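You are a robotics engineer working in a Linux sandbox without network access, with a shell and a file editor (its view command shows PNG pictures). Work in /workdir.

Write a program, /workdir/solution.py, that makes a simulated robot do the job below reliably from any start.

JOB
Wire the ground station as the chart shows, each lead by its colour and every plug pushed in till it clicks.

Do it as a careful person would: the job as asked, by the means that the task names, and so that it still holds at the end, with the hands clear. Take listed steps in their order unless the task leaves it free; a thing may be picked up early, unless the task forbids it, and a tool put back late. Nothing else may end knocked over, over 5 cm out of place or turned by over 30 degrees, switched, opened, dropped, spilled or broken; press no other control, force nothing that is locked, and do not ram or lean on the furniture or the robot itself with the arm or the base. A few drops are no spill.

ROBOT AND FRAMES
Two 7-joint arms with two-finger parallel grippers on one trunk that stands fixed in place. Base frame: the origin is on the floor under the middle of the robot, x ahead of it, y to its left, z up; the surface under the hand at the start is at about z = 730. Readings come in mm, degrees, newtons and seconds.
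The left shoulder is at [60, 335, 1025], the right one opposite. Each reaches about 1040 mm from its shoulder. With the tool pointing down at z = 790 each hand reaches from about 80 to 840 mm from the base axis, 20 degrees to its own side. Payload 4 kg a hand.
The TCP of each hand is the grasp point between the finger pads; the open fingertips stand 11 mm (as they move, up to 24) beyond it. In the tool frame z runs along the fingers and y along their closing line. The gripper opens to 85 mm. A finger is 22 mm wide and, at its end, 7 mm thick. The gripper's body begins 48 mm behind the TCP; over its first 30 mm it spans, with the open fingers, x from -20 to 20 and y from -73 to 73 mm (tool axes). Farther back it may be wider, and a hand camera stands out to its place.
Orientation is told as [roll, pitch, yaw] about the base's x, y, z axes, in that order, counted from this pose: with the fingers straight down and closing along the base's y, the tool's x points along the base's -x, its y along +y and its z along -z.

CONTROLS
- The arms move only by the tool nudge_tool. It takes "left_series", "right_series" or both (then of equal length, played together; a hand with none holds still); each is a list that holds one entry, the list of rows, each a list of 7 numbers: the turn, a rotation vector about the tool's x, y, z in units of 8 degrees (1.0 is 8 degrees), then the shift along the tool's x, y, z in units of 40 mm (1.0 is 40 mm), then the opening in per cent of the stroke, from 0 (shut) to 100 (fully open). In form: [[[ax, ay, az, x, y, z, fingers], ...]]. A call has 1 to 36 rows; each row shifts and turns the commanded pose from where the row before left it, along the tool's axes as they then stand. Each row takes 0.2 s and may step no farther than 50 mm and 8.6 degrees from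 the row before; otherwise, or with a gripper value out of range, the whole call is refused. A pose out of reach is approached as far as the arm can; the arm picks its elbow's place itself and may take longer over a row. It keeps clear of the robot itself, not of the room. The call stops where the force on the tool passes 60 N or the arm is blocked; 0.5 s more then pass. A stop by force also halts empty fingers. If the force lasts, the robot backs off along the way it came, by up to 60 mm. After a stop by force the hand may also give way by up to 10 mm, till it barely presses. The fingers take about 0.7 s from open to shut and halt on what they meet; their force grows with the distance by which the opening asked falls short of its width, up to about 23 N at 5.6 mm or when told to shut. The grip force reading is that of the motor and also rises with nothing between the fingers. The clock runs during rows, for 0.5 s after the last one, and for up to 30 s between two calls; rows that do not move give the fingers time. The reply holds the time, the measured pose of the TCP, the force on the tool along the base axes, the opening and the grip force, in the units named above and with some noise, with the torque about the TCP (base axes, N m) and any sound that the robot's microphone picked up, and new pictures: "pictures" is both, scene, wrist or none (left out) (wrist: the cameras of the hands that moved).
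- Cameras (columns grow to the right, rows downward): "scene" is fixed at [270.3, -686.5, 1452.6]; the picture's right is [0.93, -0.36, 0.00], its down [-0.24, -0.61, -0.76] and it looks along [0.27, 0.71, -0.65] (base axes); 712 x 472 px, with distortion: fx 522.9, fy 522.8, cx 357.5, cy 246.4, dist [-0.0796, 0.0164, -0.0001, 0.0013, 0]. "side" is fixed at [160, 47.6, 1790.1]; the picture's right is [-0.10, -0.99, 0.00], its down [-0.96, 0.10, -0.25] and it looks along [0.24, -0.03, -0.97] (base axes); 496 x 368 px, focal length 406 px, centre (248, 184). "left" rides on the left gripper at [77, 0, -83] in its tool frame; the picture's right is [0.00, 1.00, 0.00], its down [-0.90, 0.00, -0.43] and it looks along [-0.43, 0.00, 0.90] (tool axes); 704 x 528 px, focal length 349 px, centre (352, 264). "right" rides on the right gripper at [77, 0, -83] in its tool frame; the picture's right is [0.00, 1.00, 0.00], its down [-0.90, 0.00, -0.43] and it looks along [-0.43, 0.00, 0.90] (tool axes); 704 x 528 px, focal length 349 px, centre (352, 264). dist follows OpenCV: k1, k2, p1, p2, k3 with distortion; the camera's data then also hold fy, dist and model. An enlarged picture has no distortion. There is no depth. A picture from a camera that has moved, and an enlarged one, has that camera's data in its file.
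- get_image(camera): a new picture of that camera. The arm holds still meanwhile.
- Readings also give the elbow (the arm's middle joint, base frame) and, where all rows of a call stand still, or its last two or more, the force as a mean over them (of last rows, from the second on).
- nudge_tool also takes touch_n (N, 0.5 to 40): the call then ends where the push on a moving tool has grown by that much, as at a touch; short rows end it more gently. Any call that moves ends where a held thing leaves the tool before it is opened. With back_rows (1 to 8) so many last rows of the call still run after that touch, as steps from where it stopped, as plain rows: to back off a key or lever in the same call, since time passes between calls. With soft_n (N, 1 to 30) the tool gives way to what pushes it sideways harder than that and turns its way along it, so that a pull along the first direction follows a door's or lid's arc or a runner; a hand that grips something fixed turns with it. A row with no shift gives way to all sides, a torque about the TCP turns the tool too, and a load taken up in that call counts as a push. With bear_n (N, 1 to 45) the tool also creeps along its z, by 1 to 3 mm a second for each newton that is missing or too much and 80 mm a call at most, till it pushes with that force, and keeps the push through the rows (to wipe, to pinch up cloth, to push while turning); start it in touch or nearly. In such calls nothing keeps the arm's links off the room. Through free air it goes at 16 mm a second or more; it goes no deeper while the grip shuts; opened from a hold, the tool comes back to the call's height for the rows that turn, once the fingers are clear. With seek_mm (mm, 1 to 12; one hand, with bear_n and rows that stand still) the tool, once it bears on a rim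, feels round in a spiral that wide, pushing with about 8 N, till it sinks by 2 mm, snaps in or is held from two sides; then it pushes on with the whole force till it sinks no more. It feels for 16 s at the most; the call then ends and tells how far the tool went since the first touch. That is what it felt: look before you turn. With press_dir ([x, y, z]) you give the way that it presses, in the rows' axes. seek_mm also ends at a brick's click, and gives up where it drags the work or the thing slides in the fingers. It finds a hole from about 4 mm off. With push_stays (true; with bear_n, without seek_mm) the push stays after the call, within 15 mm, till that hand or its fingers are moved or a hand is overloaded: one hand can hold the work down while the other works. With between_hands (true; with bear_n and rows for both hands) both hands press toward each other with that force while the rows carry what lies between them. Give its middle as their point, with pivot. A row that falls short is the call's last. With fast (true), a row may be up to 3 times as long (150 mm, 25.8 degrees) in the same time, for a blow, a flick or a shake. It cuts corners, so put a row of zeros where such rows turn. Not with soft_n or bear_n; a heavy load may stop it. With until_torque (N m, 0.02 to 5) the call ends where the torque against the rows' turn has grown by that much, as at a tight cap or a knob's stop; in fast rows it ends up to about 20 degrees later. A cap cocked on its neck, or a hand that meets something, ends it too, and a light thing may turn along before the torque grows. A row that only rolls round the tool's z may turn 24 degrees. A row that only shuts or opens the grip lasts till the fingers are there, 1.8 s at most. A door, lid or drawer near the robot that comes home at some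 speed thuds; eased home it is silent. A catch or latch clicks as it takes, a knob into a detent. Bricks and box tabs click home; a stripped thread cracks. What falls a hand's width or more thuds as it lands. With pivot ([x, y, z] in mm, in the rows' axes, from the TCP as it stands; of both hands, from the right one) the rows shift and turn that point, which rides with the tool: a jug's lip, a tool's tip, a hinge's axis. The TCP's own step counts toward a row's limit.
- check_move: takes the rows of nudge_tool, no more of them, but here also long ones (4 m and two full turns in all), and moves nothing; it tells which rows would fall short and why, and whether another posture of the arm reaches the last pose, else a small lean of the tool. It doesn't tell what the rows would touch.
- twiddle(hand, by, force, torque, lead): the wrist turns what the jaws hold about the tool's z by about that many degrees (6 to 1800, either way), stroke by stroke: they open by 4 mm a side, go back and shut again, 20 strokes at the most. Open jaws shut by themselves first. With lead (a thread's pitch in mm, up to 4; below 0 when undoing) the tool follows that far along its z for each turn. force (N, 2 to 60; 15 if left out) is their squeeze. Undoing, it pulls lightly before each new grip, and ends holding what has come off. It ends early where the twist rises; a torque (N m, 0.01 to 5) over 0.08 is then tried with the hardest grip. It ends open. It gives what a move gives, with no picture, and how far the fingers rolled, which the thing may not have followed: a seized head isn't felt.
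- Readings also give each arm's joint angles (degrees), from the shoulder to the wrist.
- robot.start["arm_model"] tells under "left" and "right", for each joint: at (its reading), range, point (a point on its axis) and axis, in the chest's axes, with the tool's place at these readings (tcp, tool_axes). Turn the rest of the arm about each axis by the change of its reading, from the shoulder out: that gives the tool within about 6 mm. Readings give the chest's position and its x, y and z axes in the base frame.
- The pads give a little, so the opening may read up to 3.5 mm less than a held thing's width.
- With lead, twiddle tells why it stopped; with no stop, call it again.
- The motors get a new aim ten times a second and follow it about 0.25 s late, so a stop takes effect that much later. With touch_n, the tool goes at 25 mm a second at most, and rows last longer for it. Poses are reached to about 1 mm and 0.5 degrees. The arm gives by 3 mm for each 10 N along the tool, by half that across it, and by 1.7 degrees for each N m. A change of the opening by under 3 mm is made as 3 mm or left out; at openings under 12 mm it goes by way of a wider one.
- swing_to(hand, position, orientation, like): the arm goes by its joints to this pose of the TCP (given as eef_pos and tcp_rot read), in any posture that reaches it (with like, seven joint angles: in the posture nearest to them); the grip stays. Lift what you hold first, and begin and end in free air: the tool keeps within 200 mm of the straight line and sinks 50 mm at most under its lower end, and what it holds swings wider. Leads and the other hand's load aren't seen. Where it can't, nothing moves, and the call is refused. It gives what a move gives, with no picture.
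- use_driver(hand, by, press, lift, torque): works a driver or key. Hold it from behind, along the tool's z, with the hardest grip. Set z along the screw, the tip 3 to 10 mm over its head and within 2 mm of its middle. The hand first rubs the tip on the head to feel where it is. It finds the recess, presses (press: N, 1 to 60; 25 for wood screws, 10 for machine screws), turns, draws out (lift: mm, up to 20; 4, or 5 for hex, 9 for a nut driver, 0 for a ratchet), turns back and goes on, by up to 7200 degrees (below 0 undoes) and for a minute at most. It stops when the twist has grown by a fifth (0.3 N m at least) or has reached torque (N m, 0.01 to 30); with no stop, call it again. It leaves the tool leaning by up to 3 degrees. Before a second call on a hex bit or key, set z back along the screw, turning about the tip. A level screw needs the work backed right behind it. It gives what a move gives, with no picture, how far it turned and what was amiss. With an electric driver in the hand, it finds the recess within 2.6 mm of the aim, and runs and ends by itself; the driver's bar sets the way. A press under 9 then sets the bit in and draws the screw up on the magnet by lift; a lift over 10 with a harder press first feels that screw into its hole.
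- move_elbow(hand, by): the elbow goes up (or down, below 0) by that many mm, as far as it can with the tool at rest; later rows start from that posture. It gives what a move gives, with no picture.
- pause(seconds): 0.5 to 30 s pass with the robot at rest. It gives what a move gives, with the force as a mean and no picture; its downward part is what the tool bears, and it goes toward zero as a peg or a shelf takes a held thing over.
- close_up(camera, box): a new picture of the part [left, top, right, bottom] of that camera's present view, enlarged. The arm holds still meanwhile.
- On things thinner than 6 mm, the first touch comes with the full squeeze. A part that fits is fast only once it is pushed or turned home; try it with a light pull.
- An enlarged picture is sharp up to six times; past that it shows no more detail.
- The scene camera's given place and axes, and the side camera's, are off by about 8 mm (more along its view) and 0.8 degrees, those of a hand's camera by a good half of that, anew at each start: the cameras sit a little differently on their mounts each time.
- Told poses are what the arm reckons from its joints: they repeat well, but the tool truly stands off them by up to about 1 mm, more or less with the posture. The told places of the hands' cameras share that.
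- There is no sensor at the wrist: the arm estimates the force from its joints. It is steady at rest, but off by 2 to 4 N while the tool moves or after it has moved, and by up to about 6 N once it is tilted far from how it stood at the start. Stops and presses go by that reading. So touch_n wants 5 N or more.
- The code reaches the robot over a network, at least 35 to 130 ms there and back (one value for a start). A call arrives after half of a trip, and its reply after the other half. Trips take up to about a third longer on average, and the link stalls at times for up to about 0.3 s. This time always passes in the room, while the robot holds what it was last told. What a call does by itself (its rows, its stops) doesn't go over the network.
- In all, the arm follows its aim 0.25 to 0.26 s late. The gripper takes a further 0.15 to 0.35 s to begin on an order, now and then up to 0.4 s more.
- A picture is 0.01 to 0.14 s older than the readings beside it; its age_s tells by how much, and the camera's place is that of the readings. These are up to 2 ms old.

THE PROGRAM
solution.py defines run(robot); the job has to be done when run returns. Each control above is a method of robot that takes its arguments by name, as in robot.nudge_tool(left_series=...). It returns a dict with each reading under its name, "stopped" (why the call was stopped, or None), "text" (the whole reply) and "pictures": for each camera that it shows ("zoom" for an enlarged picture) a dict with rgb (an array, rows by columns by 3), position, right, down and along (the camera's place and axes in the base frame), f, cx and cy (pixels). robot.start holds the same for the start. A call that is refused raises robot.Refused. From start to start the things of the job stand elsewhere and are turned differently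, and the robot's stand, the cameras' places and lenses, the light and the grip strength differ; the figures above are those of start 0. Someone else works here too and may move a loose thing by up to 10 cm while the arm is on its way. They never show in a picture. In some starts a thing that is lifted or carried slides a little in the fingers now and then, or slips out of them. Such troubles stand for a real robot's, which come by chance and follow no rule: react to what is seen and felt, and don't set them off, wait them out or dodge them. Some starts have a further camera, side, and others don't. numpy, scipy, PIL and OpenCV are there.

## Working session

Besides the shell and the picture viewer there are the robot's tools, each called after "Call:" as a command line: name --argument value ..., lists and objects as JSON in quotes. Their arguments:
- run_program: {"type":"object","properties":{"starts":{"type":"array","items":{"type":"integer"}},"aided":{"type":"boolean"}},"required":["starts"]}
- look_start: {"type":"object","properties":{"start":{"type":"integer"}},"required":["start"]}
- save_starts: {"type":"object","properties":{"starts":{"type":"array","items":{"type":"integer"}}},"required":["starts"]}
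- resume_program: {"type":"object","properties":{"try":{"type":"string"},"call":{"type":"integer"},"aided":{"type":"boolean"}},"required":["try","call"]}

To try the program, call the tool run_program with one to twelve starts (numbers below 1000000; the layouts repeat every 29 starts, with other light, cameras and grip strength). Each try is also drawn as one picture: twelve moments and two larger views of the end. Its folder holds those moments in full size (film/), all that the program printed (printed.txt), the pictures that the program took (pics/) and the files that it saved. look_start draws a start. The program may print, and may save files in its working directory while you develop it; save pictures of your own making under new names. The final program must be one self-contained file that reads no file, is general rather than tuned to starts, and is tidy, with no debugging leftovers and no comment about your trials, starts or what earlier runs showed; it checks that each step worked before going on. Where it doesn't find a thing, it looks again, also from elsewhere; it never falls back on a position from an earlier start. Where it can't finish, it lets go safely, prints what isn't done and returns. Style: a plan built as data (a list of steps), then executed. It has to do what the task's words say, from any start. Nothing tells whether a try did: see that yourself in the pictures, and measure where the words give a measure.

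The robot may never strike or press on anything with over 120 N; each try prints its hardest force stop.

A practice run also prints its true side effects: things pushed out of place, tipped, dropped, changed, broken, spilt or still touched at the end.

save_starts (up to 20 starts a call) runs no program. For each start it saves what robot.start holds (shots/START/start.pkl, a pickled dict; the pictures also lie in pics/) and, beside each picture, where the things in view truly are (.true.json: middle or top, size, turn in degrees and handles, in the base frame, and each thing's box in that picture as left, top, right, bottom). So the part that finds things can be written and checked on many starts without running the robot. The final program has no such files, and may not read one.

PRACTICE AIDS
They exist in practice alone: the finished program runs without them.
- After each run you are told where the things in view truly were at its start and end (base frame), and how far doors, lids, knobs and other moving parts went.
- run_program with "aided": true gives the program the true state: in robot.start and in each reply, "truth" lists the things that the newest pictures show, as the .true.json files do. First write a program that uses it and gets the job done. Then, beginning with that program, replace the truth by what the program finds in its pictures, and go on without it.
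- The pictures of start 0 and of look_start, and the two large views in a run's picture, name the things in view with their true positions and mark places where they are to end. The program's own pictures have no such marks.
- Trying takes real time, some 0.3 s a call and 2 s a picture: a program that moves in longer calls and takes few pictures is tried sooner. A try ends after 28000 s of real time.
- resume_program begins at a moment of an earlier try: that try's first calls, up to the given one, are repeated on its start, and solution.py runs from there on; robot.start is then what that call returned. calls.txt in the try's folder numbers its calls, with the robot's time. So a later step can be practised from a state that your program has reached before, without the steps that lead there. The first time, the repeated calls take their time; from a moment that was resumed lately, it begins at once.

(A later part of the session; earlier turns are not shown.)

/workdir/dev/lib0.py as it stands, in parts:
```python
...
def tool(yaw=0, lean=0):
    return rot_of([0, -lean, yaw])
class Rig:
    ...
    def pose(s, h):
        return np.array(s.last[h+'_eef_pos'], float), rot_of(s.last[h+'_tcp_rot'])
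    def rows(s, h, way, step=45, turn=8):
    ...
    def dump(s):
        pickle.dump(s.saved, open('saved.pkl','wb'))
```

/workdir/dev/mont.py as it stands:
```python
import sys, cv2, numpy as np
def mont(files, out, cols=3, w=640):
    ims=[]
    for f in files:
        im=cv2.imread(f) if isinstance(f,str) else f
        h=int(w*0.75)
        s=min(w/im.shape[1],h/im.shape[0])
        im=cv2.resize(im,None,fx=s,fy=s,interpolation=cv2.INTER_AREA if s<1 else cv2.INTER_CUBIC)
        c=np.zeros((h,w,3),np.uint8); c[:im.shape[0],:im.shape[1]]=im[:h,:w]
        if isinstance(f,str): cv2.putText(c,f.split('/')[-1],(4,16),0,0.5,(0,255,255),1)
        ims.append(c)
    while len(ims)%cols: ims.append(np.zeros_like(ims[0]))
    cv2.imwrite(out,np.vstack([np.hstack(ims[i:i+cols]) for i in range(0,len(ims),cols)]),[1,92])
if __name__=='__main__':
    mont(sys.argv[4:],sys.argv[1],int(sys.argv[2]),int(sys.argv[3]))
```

View /workdir/dev/m.jpg

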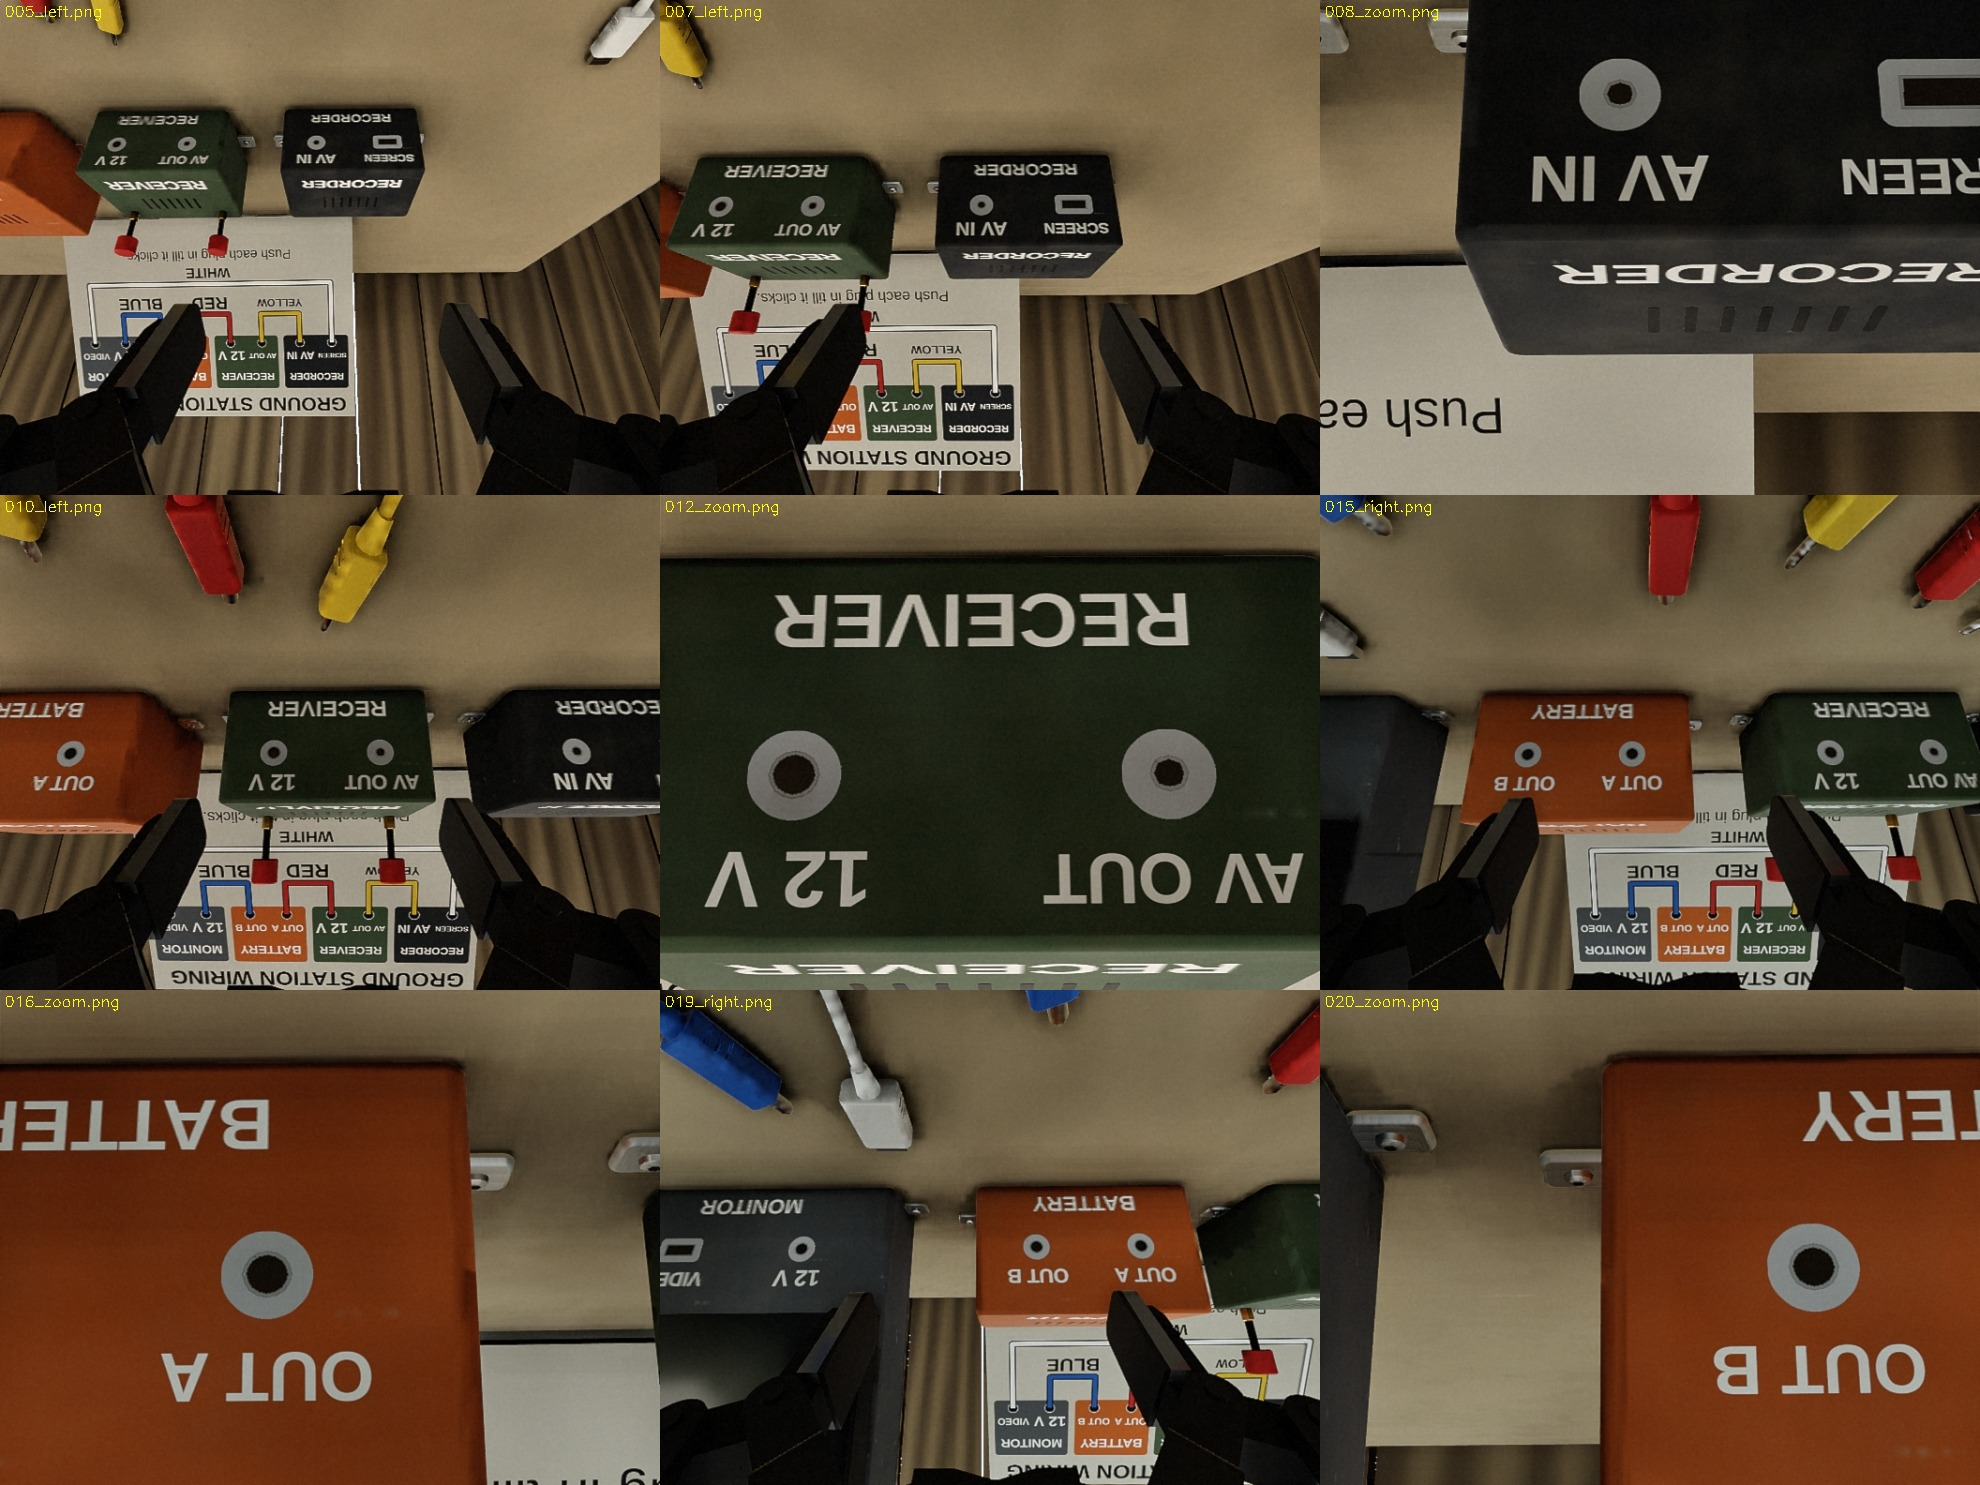

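View /workdir/dev/m2.jpg

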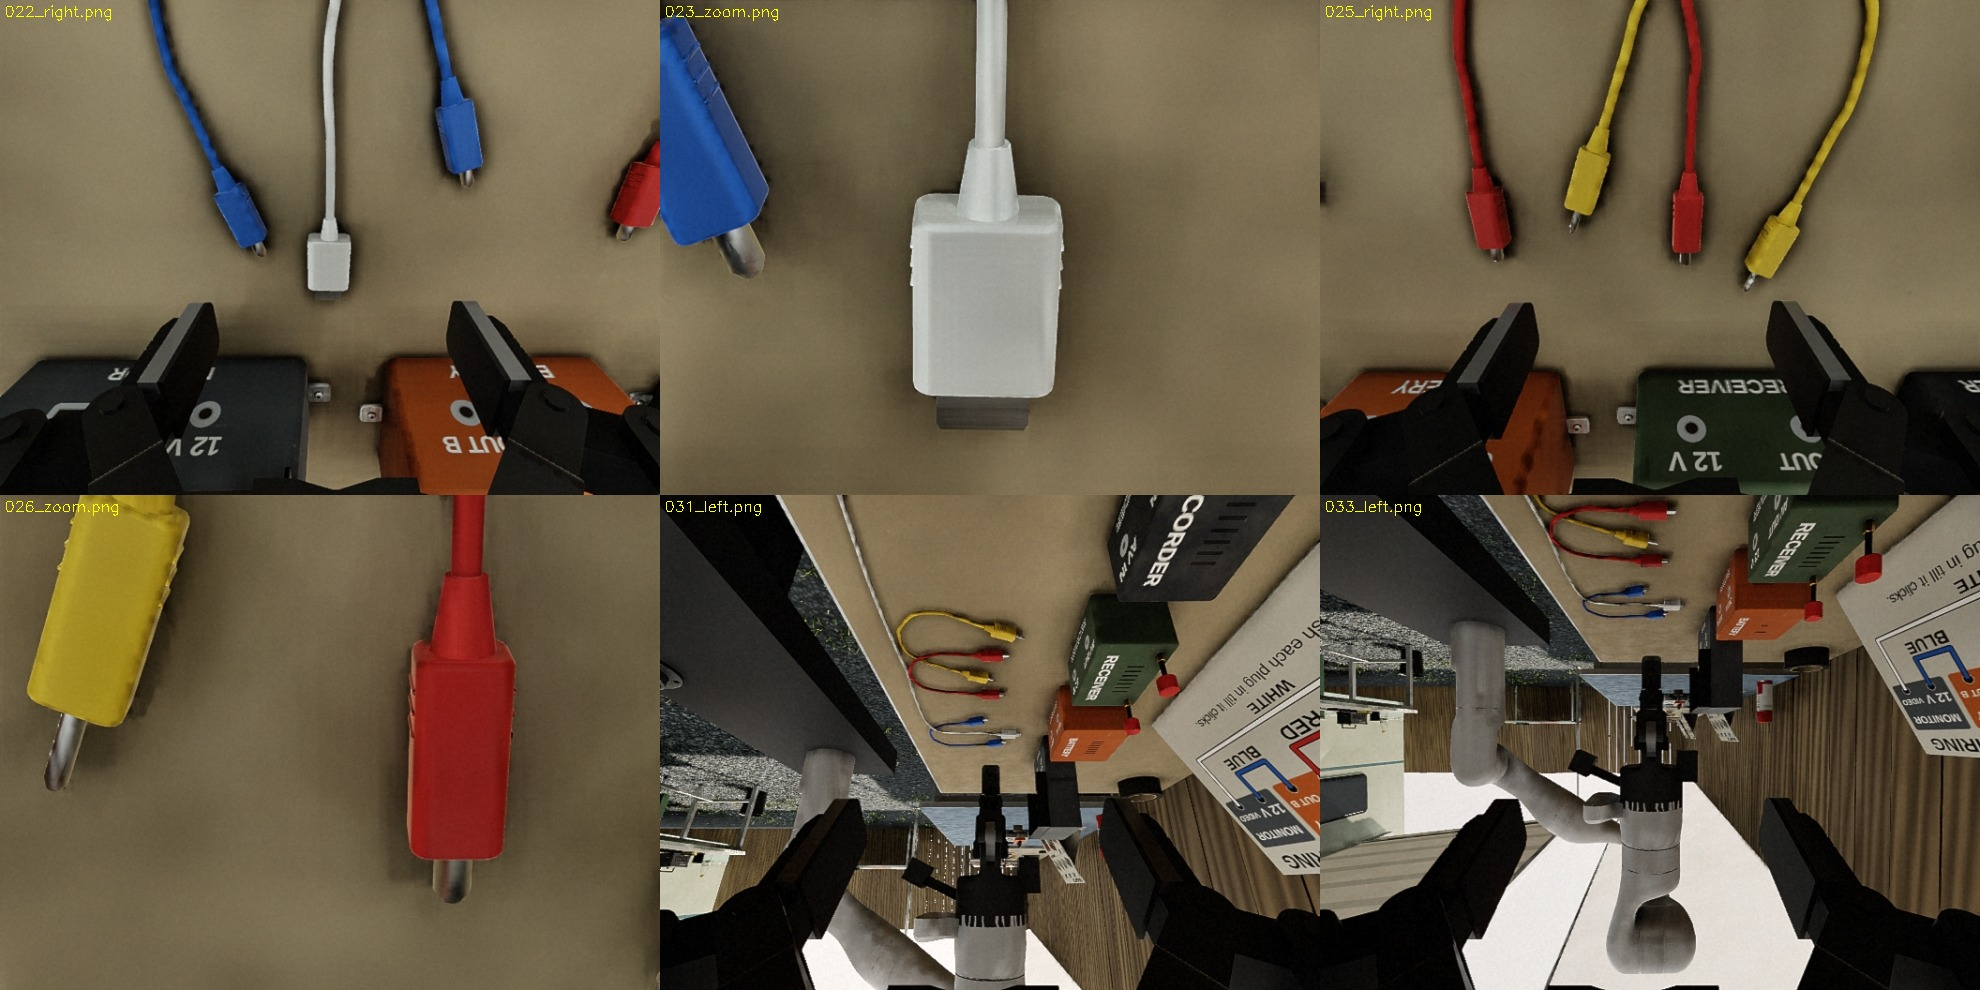

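```bash
cd /workdir; cat > dev/t1.py <<'EOF'
import pickle, numpy as np, cv2
S=pickle.load(open('runs/003_start0/saved.pkl','rb'))
for i,(t,c,p,l) in enumerate(S): print(i,c,{k:(np.round(v,3) if k!='rgb' else v.shape) for k,v in p.items()}, l[c+'_eef_pos'])
def ray(p,u,v):
    d=p['along']+p['right']*(u-p['cx'])/p['f']+p['down']*(v-p['cy'])/p['f']; return d/np.linalg.norm(d)
im=S[-1][2]['rgb'][150:400,240:470]
cv2.imwrite('dev/a.png',cv2.resize(im,None,fx=4,fy=4,interpolation=cv2.INTER_CUBIC)[::-1,::-1,::-1])
EOF
python3 dev/t1.py; cat runs/003_start0/printed.txt | head -3
```

```text
0 left {'position': array([335.1, 192.3, 872.9]), 'right': array([-0.005,  1.   ,  0.004]), 'down': array([ 0.368, -0.001,  0.93 ]), 'along': array([ 0.93 ,  0.006, -0.368]), 'f': np.float64(348.6), 'cx': np.float64(352.0), 'cy': np.float64(264.0), 'age_s': np.float64(0.041), 'rgb': (528, 704, 3)} [448.2, 192.9, 863.9]
1 left {'position': array([335.1, 192.3, 872.9]), 'right': array([-0.005,  1.   ,  0.004]), 'down': array([ 0.368, -0.001,  0.93 ]), 'along': array([ 0.93 ,  0.006, -0.368]), 'f': np.float64(1226.9), 'cx': np.float64(352.0), 'cy': np.float64(260.5), 'age_s': np.float64(0.048), 'rgb': (528, 704, 3)} [448.2, 192.9, 863.9]
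2 left {'position': array([347.5,  48.9, 824.5]), 'right': array([-0.002,  1.   ,  0.   ]), 'down': array([0.332, 0.   , 0.943]), 'along': array([ 0.943,  0.002, -0.332]), 'f': np.float64(348.6), 'cx': np.float64(352.0), 'cy': np.float64(264.0), 'age_s': np.float64(0.023), 'rgb': (528, 704, 3)} [461.0, 49.5, 820.0]
3 left {'position': array([347.5,  48.9, 824.5]), 'right': array([-0.002,  1.   ,  0.   ]), 'down': array([0.332, 0.001, 0.943]), 'along': array([ 0.943,  0.002, -0.332]), 'f': np.float64(1226.9), 'cx': np.float64(352.0), 'cy': np.float64(260.5), 'age_s': np.float64(0.039), 'rgb': (528, 704, 3)} [461.0, 49.5, 820.0]
4 right {'position': array([344.6, -85.7, 825.7]), 'right': array([-0.007,  1.   ,  0.001]), 'down': array([0.336, 0.001, 0.942]), 'along': array([ 0.942,  0.007, -0.336]), 'f': np.float64(348.6), 'cx': np.float64(352.0), 'cy': np.float64(264.0), 'age_s': np.float64(0.035), 'rgb': (528, 704, 3)} [458.6, -84.3, 819.9]
5 right {'position': array([344.6, -85.8, 825.7]), 'right': array([-0.007,  1.   ,  0.001]), 'down': array([0.336, 0.001, 0.942]), 'along': array([ 0.942,  0.007, -0.336]), 'f': np.float64(1226.9), 'cx': np.float64(352.0), 'cy': np.float64(260.5), 'age_s': np.float64(0.052), 'rgb': (528, 704, 3)} [458.6, -84.3, 819.9]
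6 right {'position': array([ 345.6, -180.9,  825.8]), 'right': array([0.001, 1.   , 0.001]), 'down': array([ 0.333, -0.002,  0.943]), 'along': array([ 0.943, -0.   , -0.333]), 'f': np.float64(348.6), 'cx': np.float64(352.0), 'cy': np.float64(264.0), 'age_s': np.float64(0.019), 'rgb': (528, 704, 3)} [459.7, -181.0, 820.4]
7 right {'position': array([ 345.6, -180.9,  825.7]), 'right': array([0.001, 1.   , 0.001]), 'down': array([ 0.333, -0.002,  0.943]), 'along': array([ 0.943, -0.   , -0.333]), 'f': np.float64(1226.9), 'cx': np.float64(352.0), 'cy': np.float64(260.5), 'age_s': np.float64(0.036), 'rgb': (528, 704, 3)} [459.7, -181.0, 820.4]
8 right {'position': array([ 372.6, -224.6,  884.4]), 'right': array([-0.003,  1.   ,  0.001]), 'down': array([0.903, 0.002, 0.43 ]), 'along': array([ 0.43 ,  0.002, -0.903]), 'f': np.float64(348.6), 'cx': np.float64(352.0), 'cy': np.float64(264.0), 'age_s': np.float64(0.031), 'rgb': (528, 704, 3)} [450.3, -224.1, 800.3]
9 right {'position': array([ 372.6, -224.6,  884.4]), 'right': array([-0.002,  1.   ,  0.   ]), 'down': array([0.903, 0.002, 0.43 ]), 'along': array([ 0.43 ,  0.001, -0.903]), 'f': np.float64(1226.9), 'cx': np.float64(352.0), 'cy': np.float64(260.5), 'age_s': np.float64(0.037), 'rgb': (528, 704, 3)} [450.3, -224.1, 800.3]
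10 right {'position': array([3.629e+02, 5.000e-01, 8.835e+02]), 'right': array([ 0.   ,  1.   , -0.008]), 'down': array([0.904, 0.003, 0.427]), 'along': array([ 0.427, -0.007, -0.904]), 'f': np.float64(348.6), 'cx': np.float64(352.0), 'cy': np.float64(264.0), 'age_s': np.float64(0.045), 'rgb': (528, 704, 3)} [440.4, 0.4, 798.9]
11 right {'position': array([3.628e+02, 4.000e-01, 8.835e+02]), 'right': array([-0.   ,  1.   , -0.006]), 'down': array([0.904, 0.003, 0.427]), 'along': array([ 0.427, -0.006, -0.904]), 'f': np.float64(1226.9), 'cx': np.float64(352.0), 'cy': np.float64(366.1), 'age_s': np.float64(0.029), 'rgb': (528, 704, 3)} [440.4, 0.4, 798.9]
12 left {'position': array([ 420. ,  363.5, 1013.8]), 'right': array([1., 0., 0.]), 'down': array([-0.   , -0.41 ,  0.912]), 'along': array([ 0.   , -0.912, -0.41 ]), 'f': np.float64(348.6), 'cx': np.float64(352.0), 'cy': np.float64(264.0), 'age_s': np.float64(0.021), 'rgb': (528, 704, 3)} [420.3, 251.2, 999.4]
13 left {'position': array([420.1, 357.4, 966.9]), 'right': array([ 1.   , -0.002, -0.002]), 'down': array([0.002, 0.01 , 1.   ]), 'along': array([-0.002, -1.   ,  0.01 ]), 'f': np.float64(348.6), 'cx': np.float64(352.0), 'cy': np.float64(264.0), 'age_s': np.float64(0.029), 'rgb': (528, 704, 3)} [420.2, 249.6, 1000.8]
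right go [ 420 -230  950] err [ 0.1 -0.2  0.8] [-0.1 -0.1 -0.2] F [0.0, -1.5, 0.8] w 85.2 None t 3.0
clock: 3.0
left_eef_pos: [517.0, 166.8, 1035.0]
```

View /workdir/dev/a.png

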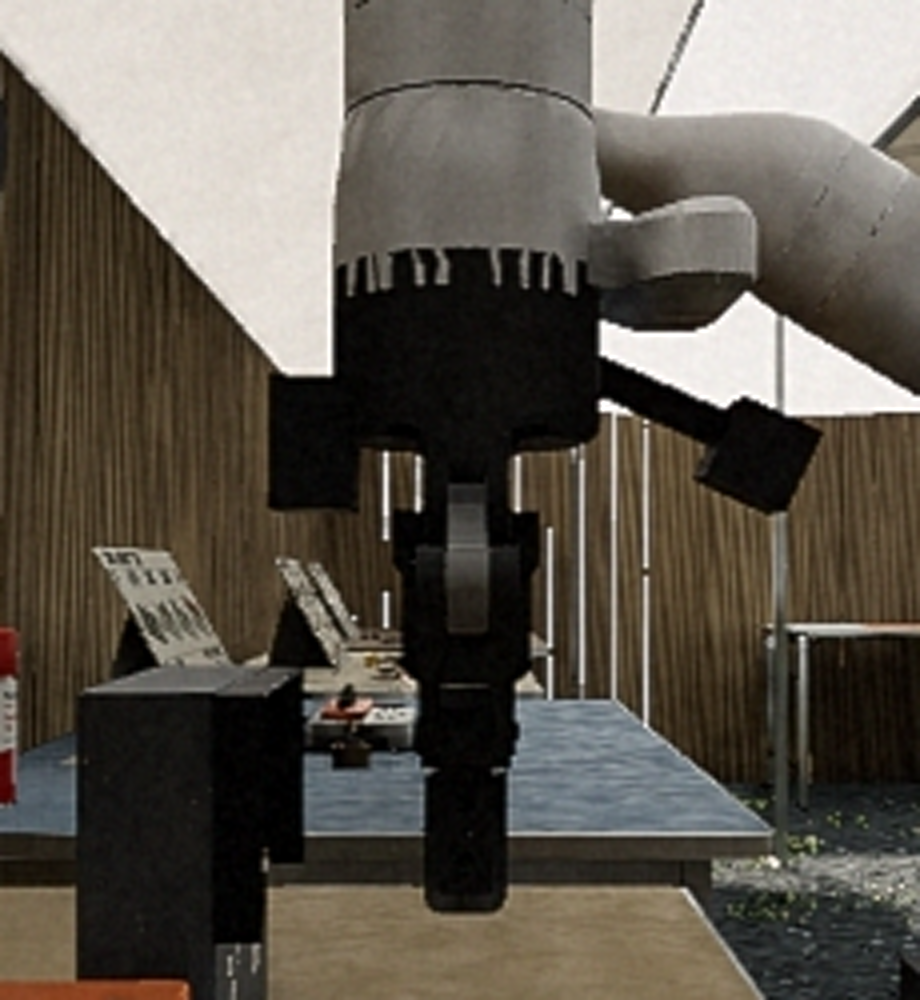

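View /workdir/runs/003_start0/pics/008_zoom.png

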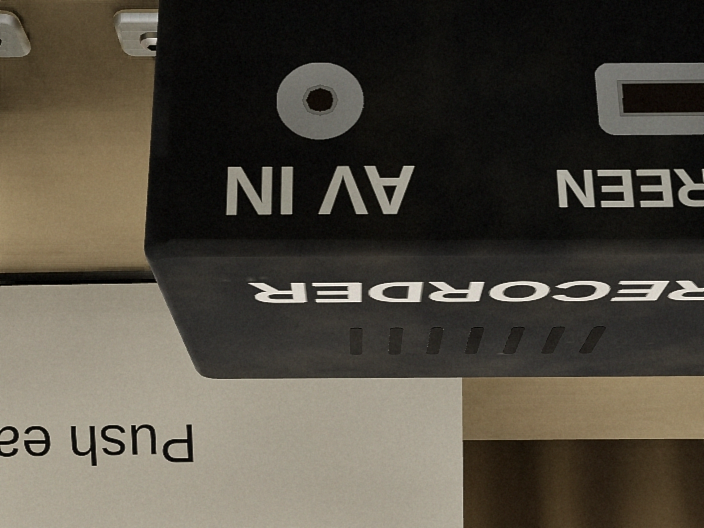

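```bash
cd /workdir; cat >> dev/lib0.py <<'EOF'
    def both(s, L, Rr, **kw):
        a = s.rows('left',[L]); b = s.rows('right',[Rr])
        n = max(len(a),len(b))
        a += [[0,0,0,0,0,0,s.open['left']]]*(n-len(a)); b += [[0,0,0,0,0,0,s.open['right']]]*(n-len(b))
        r = s.robot.nudge_tool(left_series=[a], right_series=[b], pictures='wrist', **kw); s.last = r
        for h,(p,R) in (('left',L),('right',Rr)):
            q,Q = s.pose(h)
            print(h, np.round(p,1), 'err', np.round(q-p,1), np.round(np.degrees(Rot.from_matrix(Q@R.T).as_rotvec()),1), r['stopped'], r['clock'])
            s.saved.append(('both', h, r['pictures'][h], {k:v for k,v in r.items() if k not in ('pictures','arm_model')}))
        return r
EOF
cat > dev/e2.py <<'EOF'
def run(robot):
    g = Rig(robot)
    g.both(([440,170,1000],tool(0,-15)), ([440,-170,1000],tool(0,-15)))
    g.both(([420,170,960],tool(0,30)), ([420,-170,960],tool(0,30)))
    g.both(([420,330,960],tool(-30,25)), ([420,-20,960],tool(-25,25)))
    g.both(([420,40,960],tool(25,25)), ([420,-320,960],tool(30,25)))
    g.both(([400,150,950],tool(0,5)), ([400,-150,950],tool(0,5)))
    g.dump()
EOF
cat dev/lib0.py dev/e2.py > solution.py
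```

```text
(no output)
```

Call:
run_program --starts '[0,14,20,22,26,27]'

```text
start 0: the program ran to its end; ended at 14 s after 5 calls; force stops 0; side effects: none; picture: runs/004_start0/film.png
truly, at the start (base frame, mm): yellow lead middle [346.0, 42.0, 733.0]; yellow plug middle [437.0, 58.0, 736.0], turned -111.0 degrees; yellow plug middle [403.0, -30.0, 736.0], turned -111.0 degrees; red lead middle [343.0, -30.0, 734.0]; red plug middle [421.0, 17.0, 736.0], turned -90.0 degrees; red plug middle [419.0, -78.0, 736.0], turned -91.0 degrees; blue lead middle [336.0, -245.0, 733.0]; blue plug middle [392.0, -169.0, 736.0], turned -70.0 degrees; blue plug middle [428.0, -267.0, 736.0], turned -70.0 degrees; white lead middle [323.0, 89.0, 733.0]; white plug middle [457.0, 404.0, 736.0], turned -90.0 degrees; white plug middle [454.0, -226.0, 736.0], turned -92.0 degrees; wiring chart middle [810.0, 24.0, 863.0], turned -88.0 degrees
truly, at the end (base frame, mm): yellow lead middle [346.0, 42.0, 733.0]; yellow plug middle [437.0, 58.0, 736.0], turned -111.0 degrees; yellow plug middle [403.0, -30.0, 736.0], turned -111.0 degrees; red lead middle [343.0, -30.0, 734.0]; red plug middle [421.0, 17.0, 736.0], turned -90.0 degrees; red plug middle [419.0, -78.0, 736.0], turned -91.0 degrees; blue lead middle [336.0, -245.0, 733.0]; blue plug middle [392.0, -169.0, 736.0], turned -70.0 degrees; blue plug middle [428.0, -267.0, 736.0], turned -70.0 degrees; white lead middle [323.0, 89.0, 733.0]; white plug middle [457.0, 404.0, 736.0], turned -90.0 degrees; white plug middle [454.0, -226.0, 736.0], turned -92.0 degrees; wiring chart middle [810.0, 24.0, 863.0], turned -88.0 degrees
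left [ 440  170 1000] err [-0.5  0.1  0. ] [-0.2 -0.2 -0.1] None 1.2
right [ 440 -170 1000] err [-0.6  0.2 -0.3] [-0.1  0.1 -0.1] None 1.2
left [420 170 960] err [ 0.6  0.2 -0.2] [0.4 0.2 0.2] None 3.1
right [ 420 -170  960] err [ 0.9 -0.5  1.1] [ 0.1 -0.1 -0.1] None 3.1
left [420 330 960] err [ 0.6 -1.2 -0.2] [-0.1 -0.2 -0.2] None 7.4
right [420 -20 960] err [-0.4 -0.9 -0.7] [ 0.  -0.1  0.2] None 7.4
left [420  40 960] err [0.3 1.1 1.1] [0.1 0.2 0.1] None 11.0
right [ 420 -320  960] err [ 0.1  1.5 -0.1] [-0.2 -0.   0. ] None 11.0
left [400 150 950] err [-0.2  0.3 -1.3] [-0.2 -0.2  0.1] None 13.6
right [ 400 -150  950] err [-1.1 -0.5  0.7] [0.2 0.2 0.1] None 13.6

start 14: the program ran to its end; ended at 13 s after 5 calls; force stops 0; side effects: none; picture: runs/004_start14/film.png
truly, at the start (base frame, mm): yellow lead middle [349.0, 156.0, 733.0]; yellow plug middle [442.0, 155.0, 736.0], turned -122.0 degrees; yellow plug middle [392.0, 74.0, 736.0], turned -122.0 degrees; red lead middle [341.0, -52.0, 733.0]; red plug middle [409.0, 8.0, 736.0], turned -80.0 degrees; red plug middle [425.0, -86.0, 736.0], turned -80.0 degrees; blue lead middle [303.0, -193.0, 733.0]; blue plug middle [387.0, -149.0, 736.0], turned -96.0 degrees; blue plug middle [376.0, -253.0, 736.0], turned -96.0 degrees; white lead middle [249.0, -28.0, 649.0]; white plug middle [339.0, 279.0, 740.0], turned -62.0 degrees; white plug middle [358.0, -323.0, 740.0], turned -111.0 degrees; wiring chart middle [793.0, -85.0, 863.0], turned -103.0 degrees
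truly, at the end (base frame, mm): yellow lead middle [349.0, 156.0, 733.0]; yellow plug middle [442.0, 155.0, 736.0], turned -122.0 degrees; yellow plug middle [392.0, 74.0, 736.0], turned -122.0 degrees; red lead middle [341.0, -52.0, 733.0]; red plug middle [409.0, 8.0, 736.0], turned -80.0 degrees; red plug middle [425.0, -86.0, 736.0], turned -80.0 degrees; blue lead middle [303.0, -193.0, 733.0]; blue plug middle [387.0, -149.0, 736.0], turned -96.0 degrees; blue plug middle [376.0, -253.0, 736.0], turned -96.0 degrees; white lead middle [249.0, -28.0, 649.0]; white plug middle [339.0, 279.0, 740.0], turned -62.0 degrees; white plug middle [358.0, -323.0, 740.0], turned -111.0 degrees; wiring chart middle [793.0, -85.0, 863.0], turned -103.0 degrees
left [ 440  170 1000] err [-0.3 -0.5 -0.1] [-0.2  0.1  0.1] None 1.3
right [ 440 -170 1000] err [-0.3 -0.2 -0.3] [-0.  -0.2 -0.1] None 1.3
left [420 170 960] err [0.5 0.2 0.5] [ 0.1 -0.4  0.1] None 3.3
right [ 420 -170  960] err [ 0.2 -0.9  0.5] [0. 0. 0.] None 3.3
left [420 330 960] err [ 0.2  0.2 -0.2] [ 0.2  0.3 -0.3] None 8.1
right [420 -20 960] err [-0.5 -0.1  0.2] [0.1 0.2 0.3] None 8.1
left [420  40 960] err [ 0.1 -0.5  0.3] [ 0.  -0.1  0.1] None 11.1
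right [ 420 -320  960] err [-0.6  0.   1. ] [ 0.1 -0.  -0.3] None 11.1
left [400 150 950] err [0.4 0.9 0.3] [-0.4 -0.2  0.1] None 12.8
right [ 400 -150  950] err [-0.7  0.6 -1. ] [-0.3  0.1 -0.1] None 12.8

start 20: the program ran to its end; ended at 14 s after 5 calls; force stops 0; side effects: none; picture: runs/004_start20/film.png
truly, at the start (base frame, mm): yellow lead middle [539.0, 75.0, 733.0]; yellow plug middle [614.0, 129.0, 736.0], turned -86.0 degrees; yellow plug middle [621.0, 34.0, 736.0], turned -86.0 degrees; red lead middle [461.0, 77.0, 734.0]; red plug middle [552.0, 82.0, 737.0], turned -118.0 degrees; red plug middle [506.0, -2.0, 736.0], turned -119.0 degrees; blue lead middle [537.0, -237.0, 733.0]; blue plug middle [626.0, -204.0, 736.0], turned -103.0 degrees; blue plug middle [602.0, -306.0, 736.0], turned -103.0 degrees; white lead middle [445.0, -121.0, 732.0]; white plug middle [567.0, 198.0, 736.0], turned -88.0 degrees; white plug middle [586.0, -431.0, 736.0], turned -88.0 degrees
truly, at the end (base frame, mm): yellow lead middle [539.0, 75.0, 733.0]; yellow plug middle [614.0, 129.0, 736.0], turned -86.0 degrees; yellow plug middle [621.0, 34.0, 736.0], turned -86.0 degrees; red lead middle [461.0, 77.0, 734.0]; red plug middle [552.0, 82.0, 737.0], turned -118.0 degrees; red plug middle [506.0, -2.0, 736.0], turned -119.0 degrees; blue lead middle [537.0, -237.0, 733.0]; blue plug middle [626.0, -204.0, 736.0], turned -103.0 degrees; blue plug middle [602.0, -306.0, 736.0], turned -103.0 degrees; white lead middle [445.0, -121.0, 732.0]; white plug middle [567.0, 198.0, 736.0], turned -88.0 degrees; white plug middle [586.0, -431.0, 736.0], turned -88.0 degrees
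left [ 440  170 1000] err [ 0.  -0.1 -0.3] [-0.  -0.  -0.1] None 1.6
right [ 440 -170 1000] err [-0.5 -0.4 -0.9] [-0.  -0.  -0.1] None 1.6
left [420 170 960] err [-0.3  0.1 -0.3] [0.1 0.  0.2] None 3.6
right [ 420 -170  960] err [-0.1  0.6  0.7] [-0.1 -0.2 -0.1] None 3.6
left [420 330 960] err [ 1.2 -0.8  0.2] [-0.1 -0.1 -0.1] None 8.2
right [420 -20 960] err [0.  0.  0.3] [-0.2  0.2  0.3] None 8.2
left [420  40 960] err [-0.3  0.6  0.6] [0.1 0.  0. ] None 11.6
right [ 420 -320  960] err [-1.1 -0.1 -1.5] [ 0.4  0.1 -0.2] None 11.6
left [400 150 950] err [ 0.1 -0.2 -0.3] [-0.1  0.2 -0. ] None 14.0
right [ 400 -150  950] err [ 0.3 -0.7 -0.6] [-0.1 -0.2 -0.1] None 14.0

start 22: the program ran to its end; ended at 15 s after 5 calls; force stops 0; side effects: none; picture: runs/004_start22/film.png
truly, at the start (base frame, mm): yellow lead middle [307.0, 165.0, 733.0]; yellow plug middle [369.0, 234.0, 736.0], turned -73.0 degrees; yellow plug middle [397.0, 143.0, 736.0], turned -73.0 degrees; red lead middle [344.0, 2.0, 733.0]; red plug middle [390.0, 80.0, 736.0], turned -63.0 degrees; red plug middle [434.0, -4.0, 736.0], turned -62.0 degrees; blue lead middle [284.0, -201.0, 733.0]; blue plug middle [353.0, -136.0, 736.0], turned -80.0 degrees; blue plug middle [371.0, -239.0, 736.0], turned -80.0 degrees; white lead middle [218.0, -5.0, 713.0]; white plug middle [405.0, 289.0, 736.0], turned -94.0 degrees; white plug middle [301.0, -332.0, 736.0], turned -98.0 degrees; wiring chart middle [732.0, 49.0, 863.0], turned -73.0 degrees
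truly, at the end (base frame, mm): yellow lead middle [307.0, 165.0, 733.0]; yellow plug middle [369.0, 234.0, 736.0], turned -73.0 degrees; yellow plug middle [397.0, 143.0, 736.0], turned -73.0 degrees; red lead middle [344.0, 2.0, 733.0]; red plug middle [390.0, 80.0, 736.0], turned -63.0 degrees; red plug middle [434.0, -4.0, 736.0], turned -62.0 degrees; blue lead middle [284.0, -201.0, 733.0]; blue plug middle [353.0, -136.0, 736.0], turned -80.0 degrees; blue plug middle [371.0, -239.0, 736.0], turned -80.0 degrees; white lead middle [218.0, -6.0, 713.0]; white plug middle [405.0, 289.0, 736.0], turned -94.0 degrees; white plug middle [301.0, -332.0, 736.0], turned -98.0 degrees; wiring chart middle [732.0, 49.0, 863.0], turned -73.0 degrees
left [ 440  170 1000] err [ 0.2 -0.1  0.3] [ 0.1 -0.1 -0. ] None 1.4
right [ 440 -170 1000] err [ 0.   0.1 -0.2] [ 0.   0.1 -0.2] None 1.4
left [420 170 960] err [-0.3 -0.4 -0.2] [-0.1 -0.1 -0.1] None 3.4
right [ 420 -170  960] err [ 0.6 -0.3  0.1] [0.3 0.1 0. ] None 3.4
left [420 330 960] err [-0.2  0.   0.1] [-0.1  0.3  0. ] None 6.9
right [420 -20 960] err [-0.3 -0.8 -0.6] [-0.5 -0.3  0.1] None 6.9
left [420  40 960] err [0.8 0.6 0. ] [ 0.2 -0.1  0.1] None 11.9
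right [ 420 -320  960] err [-0.2  1.9 -0.9] [ 0.2  0.1 -0. ] None 11.9
left [400 150 950] err [ 0.  -1.3 -1. ] [-0.1  0.1 -0.2] None 14.5
right [ 400 -150  950] err [-0.4 -1.6  0.6] [0.2 0.  0.1] None 14.5

start 26: the program ran to its end; ended at 16 s after 5 calls; force stops 0; side effects: none; picture: runs/004_start26/film.png
truly, at the start (base frame, mm): yellow lead middle [293.0, 264.0, 733.0]; yellow plug middle [372.0, 311.0, 736.0], turned -90.0 degrees; yellow plug middle [372.0, 216.0, 736.0], turned -90.0 degrees; red lead middle [299.0, 19.0, 733.0]; red plug middle [352.0, 92.0, 736.0], turned -68.0 degrees; red plug middle [388.0, 4.0, 736.0], turned -67.0 degrees; blue lead middle [246.0, -118.0, 733.0]; blue plug middle [330.0, -74.0, 736.0], turned -96.0 degrees; blue plug middle [319.0, -179.0, 736.0], turned -96.0 degrees; white lead middle [301.0, 87.0, 737.0]; white plug middle [371.0, 429.0, 736.0], turned -137.0 degrees; white plug middle [366.0, -223.0, 736.0], turned -111.0 degrees; wiring chart middle [748.0, 86.0, 863.0], turned -105.0 degrees
truly, at the end (base frame, mm): yellow lead middle [293.0, 264.0, 733.0]; yellow plug middle [372.0, 311.0, 736.0], turned -90.0 degrees; yellow plug middle [372.0, 216.0, 736.0], turned -90.0 degrees; red lead middle [299.0, 19.0, 733.0]; red plug middle [352.0, 92.0, 736.0], turned -68.0 degrees; red plug middle [388.0, 4.0, 736.0], turned -67.0 degrees; blue lead middle [246.0, -118.0, 733.0]; blue plug middle [330.0, -74.0, 736.0], turned -96.0 degrees; blue plug middle [319.0, -179.0, 736.0], turned -96.0 degrees; white lead middle [301.0, 87.0, 737.0]; white plug middle [371.0, 429.0, 736.0], turned -137.0 degrees; white plug middle [366.0, -223.0, 736.0], turned -111.0 degrees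; wiring chart middle [748.0, 86.0, 863.0], turned -105.0 degrees
left [ 440  170 1000] err [ 0.5  1.1 -0.1] [0.1 0.  0.2] None 2.3
right [ 440 -170 1000] err [-0.3  0.4  0.2] [ 0.  -0.3  0.1] None 2.3
left [420 170 960] err [-0.2 -1.5 -0.3] [-0.2  0.1  0. ] None 5.1
right [ 420 -170  960] err [ 0.3 -0.5  0.9] [0.  0.4 0. ] None 5.1
left [420 330 960] err [0.  0.  1.7] [-0.3 -0.2 -0.4] None 7.1
right [420 -20 960] err [ 0.3  0.3 -0.4] [-0.  -0.2 -0.3] None 7.1
left [420  40 960] err [ 1.5  0.3 -2.3] [ 0.6 -0.   0.3] None 13.8
right [ 420 -320  960] err [ 0.3  0.8 -0.8] [0.2 0.1 0.2] None 13.8
left [400 150 950] err [ 0.7  0.1 -1.2] [-0.2  0.2 -0. ] None 16.5
right [ 400 -150  950] err [ 0.7 -0.9  1.5] [-0.3 -0.1 -0.2] None 16.5

start 27: the program ran to its end; ended at 14 s after 5 calls; force stops 0; side effects: none; picture: runs/004_start27/film.png
truly, at the start (base frame, mm): yellow lead middle [289.0, 223.0, 733.0]; yellow plug middle [352.0, 293.0, 736.0], turned -71.0 degrees; yellow plug middle [377.0, 201.0, 736.0], turned -72.0 degrees; red lead middle [304.0, 93.0, 733.0]; red plug middle [390.0, 122.0, 736.0], turned -103.0 degrees; red plug middle [369.0, 29.0, 736.0], turned -103.0 degrees; blue lead middle [232.0, -62.0, 736.0]; blue plug middle [315.0, -18.0, 737.0], turned -97.0 degrees; blue plug middle [305.0, -123.0, 737.0], turned -96.0 degrees; white lead middle [254.0, 41.0, 732.0]; white plug middle [415.0, 342.0, 736.0], turned -93.0 degrees; white plug middle [371.0, -287.0, 736.0], turned -94.0 degrees; wiring chart middle [691.0, 227.0, 863.0], turned -87.0 degrees
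truly, at the end (base frame, mm): yellow lead middle [289.0, 223.0, 733.0]; yellow plug middle [352.0, 293.0, 736.0], turned -71.0 degrees; yellow plug middle [377.0, 201.0, 736.0], turned -72.0 degrees; red lead middle [304.0, 93.0, 733.0]; red plug middle [390.0, 122.0, 736.0], turned -103.0 degrees; red plug middle [369.0, 29.0, 736.0], turned -103.0 degrees; blue lead middle [232.0, -62.0, 736.0]; blue plug middle [315.0, -18.0, 737.0], turned -97.0 degrees; blue plug middle [305.0, -123.0, 737.0], turned -96.0 degrees; white lead middle [254.0, 41.0, 732.0]; white plug middle [415.0, 342.0, 736.0], turned -93.0 degrees; white plug middle [371.0, -287.0, 736.0], turned -94.0 degrees; wiring chart middle [691.0, 227.0, 863.0], turned -87.0 degrees
left [ 440  170 1000] err [0.8 0.6 0.4] [-0.2  0.1  0.2] None 1.9
right [ 440 -170 1000] err [1.  1.4 0. ] [-0.2  0.1  0.2] None 1.9
left [420 170 960] err [-0.2  0.   0.1] [ 0.2 -0.  -0.2] None 4.9
right [ 420 -170  960] err [-0.3 -1.1  0.3] [-0.  -0.3 -0.2] None 4.9
left [420 330 960] err [-1.1 -0.3 -0.5] [-0.2 -0.2 -0.1] None 6.6
right [420 -20 960] err [-0.8  0.9  0.3] [ 0.2  0.4 -0.2] None 6.6
left [420  40 960] err [ 1.3 43.6 -0.6] [ 0.   0.1 -8.2] None 11.8
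right [ 420 -320  960] err [ 1.4 -1.6  0.1] [ 0.2 -0.1  0.3] None 11.8
left [400 150 950] err [-0.1  0.1  0.4] [-0.1 -0.3 -0. ] None 13.6
right [ 400 -150  950] err [ 0.3  1.2 -1.6] [-0.5  0.1 -0.2] None 13.6
```

```bash
cd /workdir; cat > dev/t2.py <<'EOF'
import pickle, sys
sys.path.insert(0,'dev')
from mont import mont
ims=[]
for s in (14,22,26):
    S=pickle.load(open(f'runs/004_start{s}/saved.pkl','rb'))
    ims+=[S[i][2]['rgb'][::-1,::-1,::-1].copy() for i in (0,1,3)]
mont(ims,'dev/m.jpg',3,660)
EOF
python3 dev/t2.py
```

```text
(no output)
```

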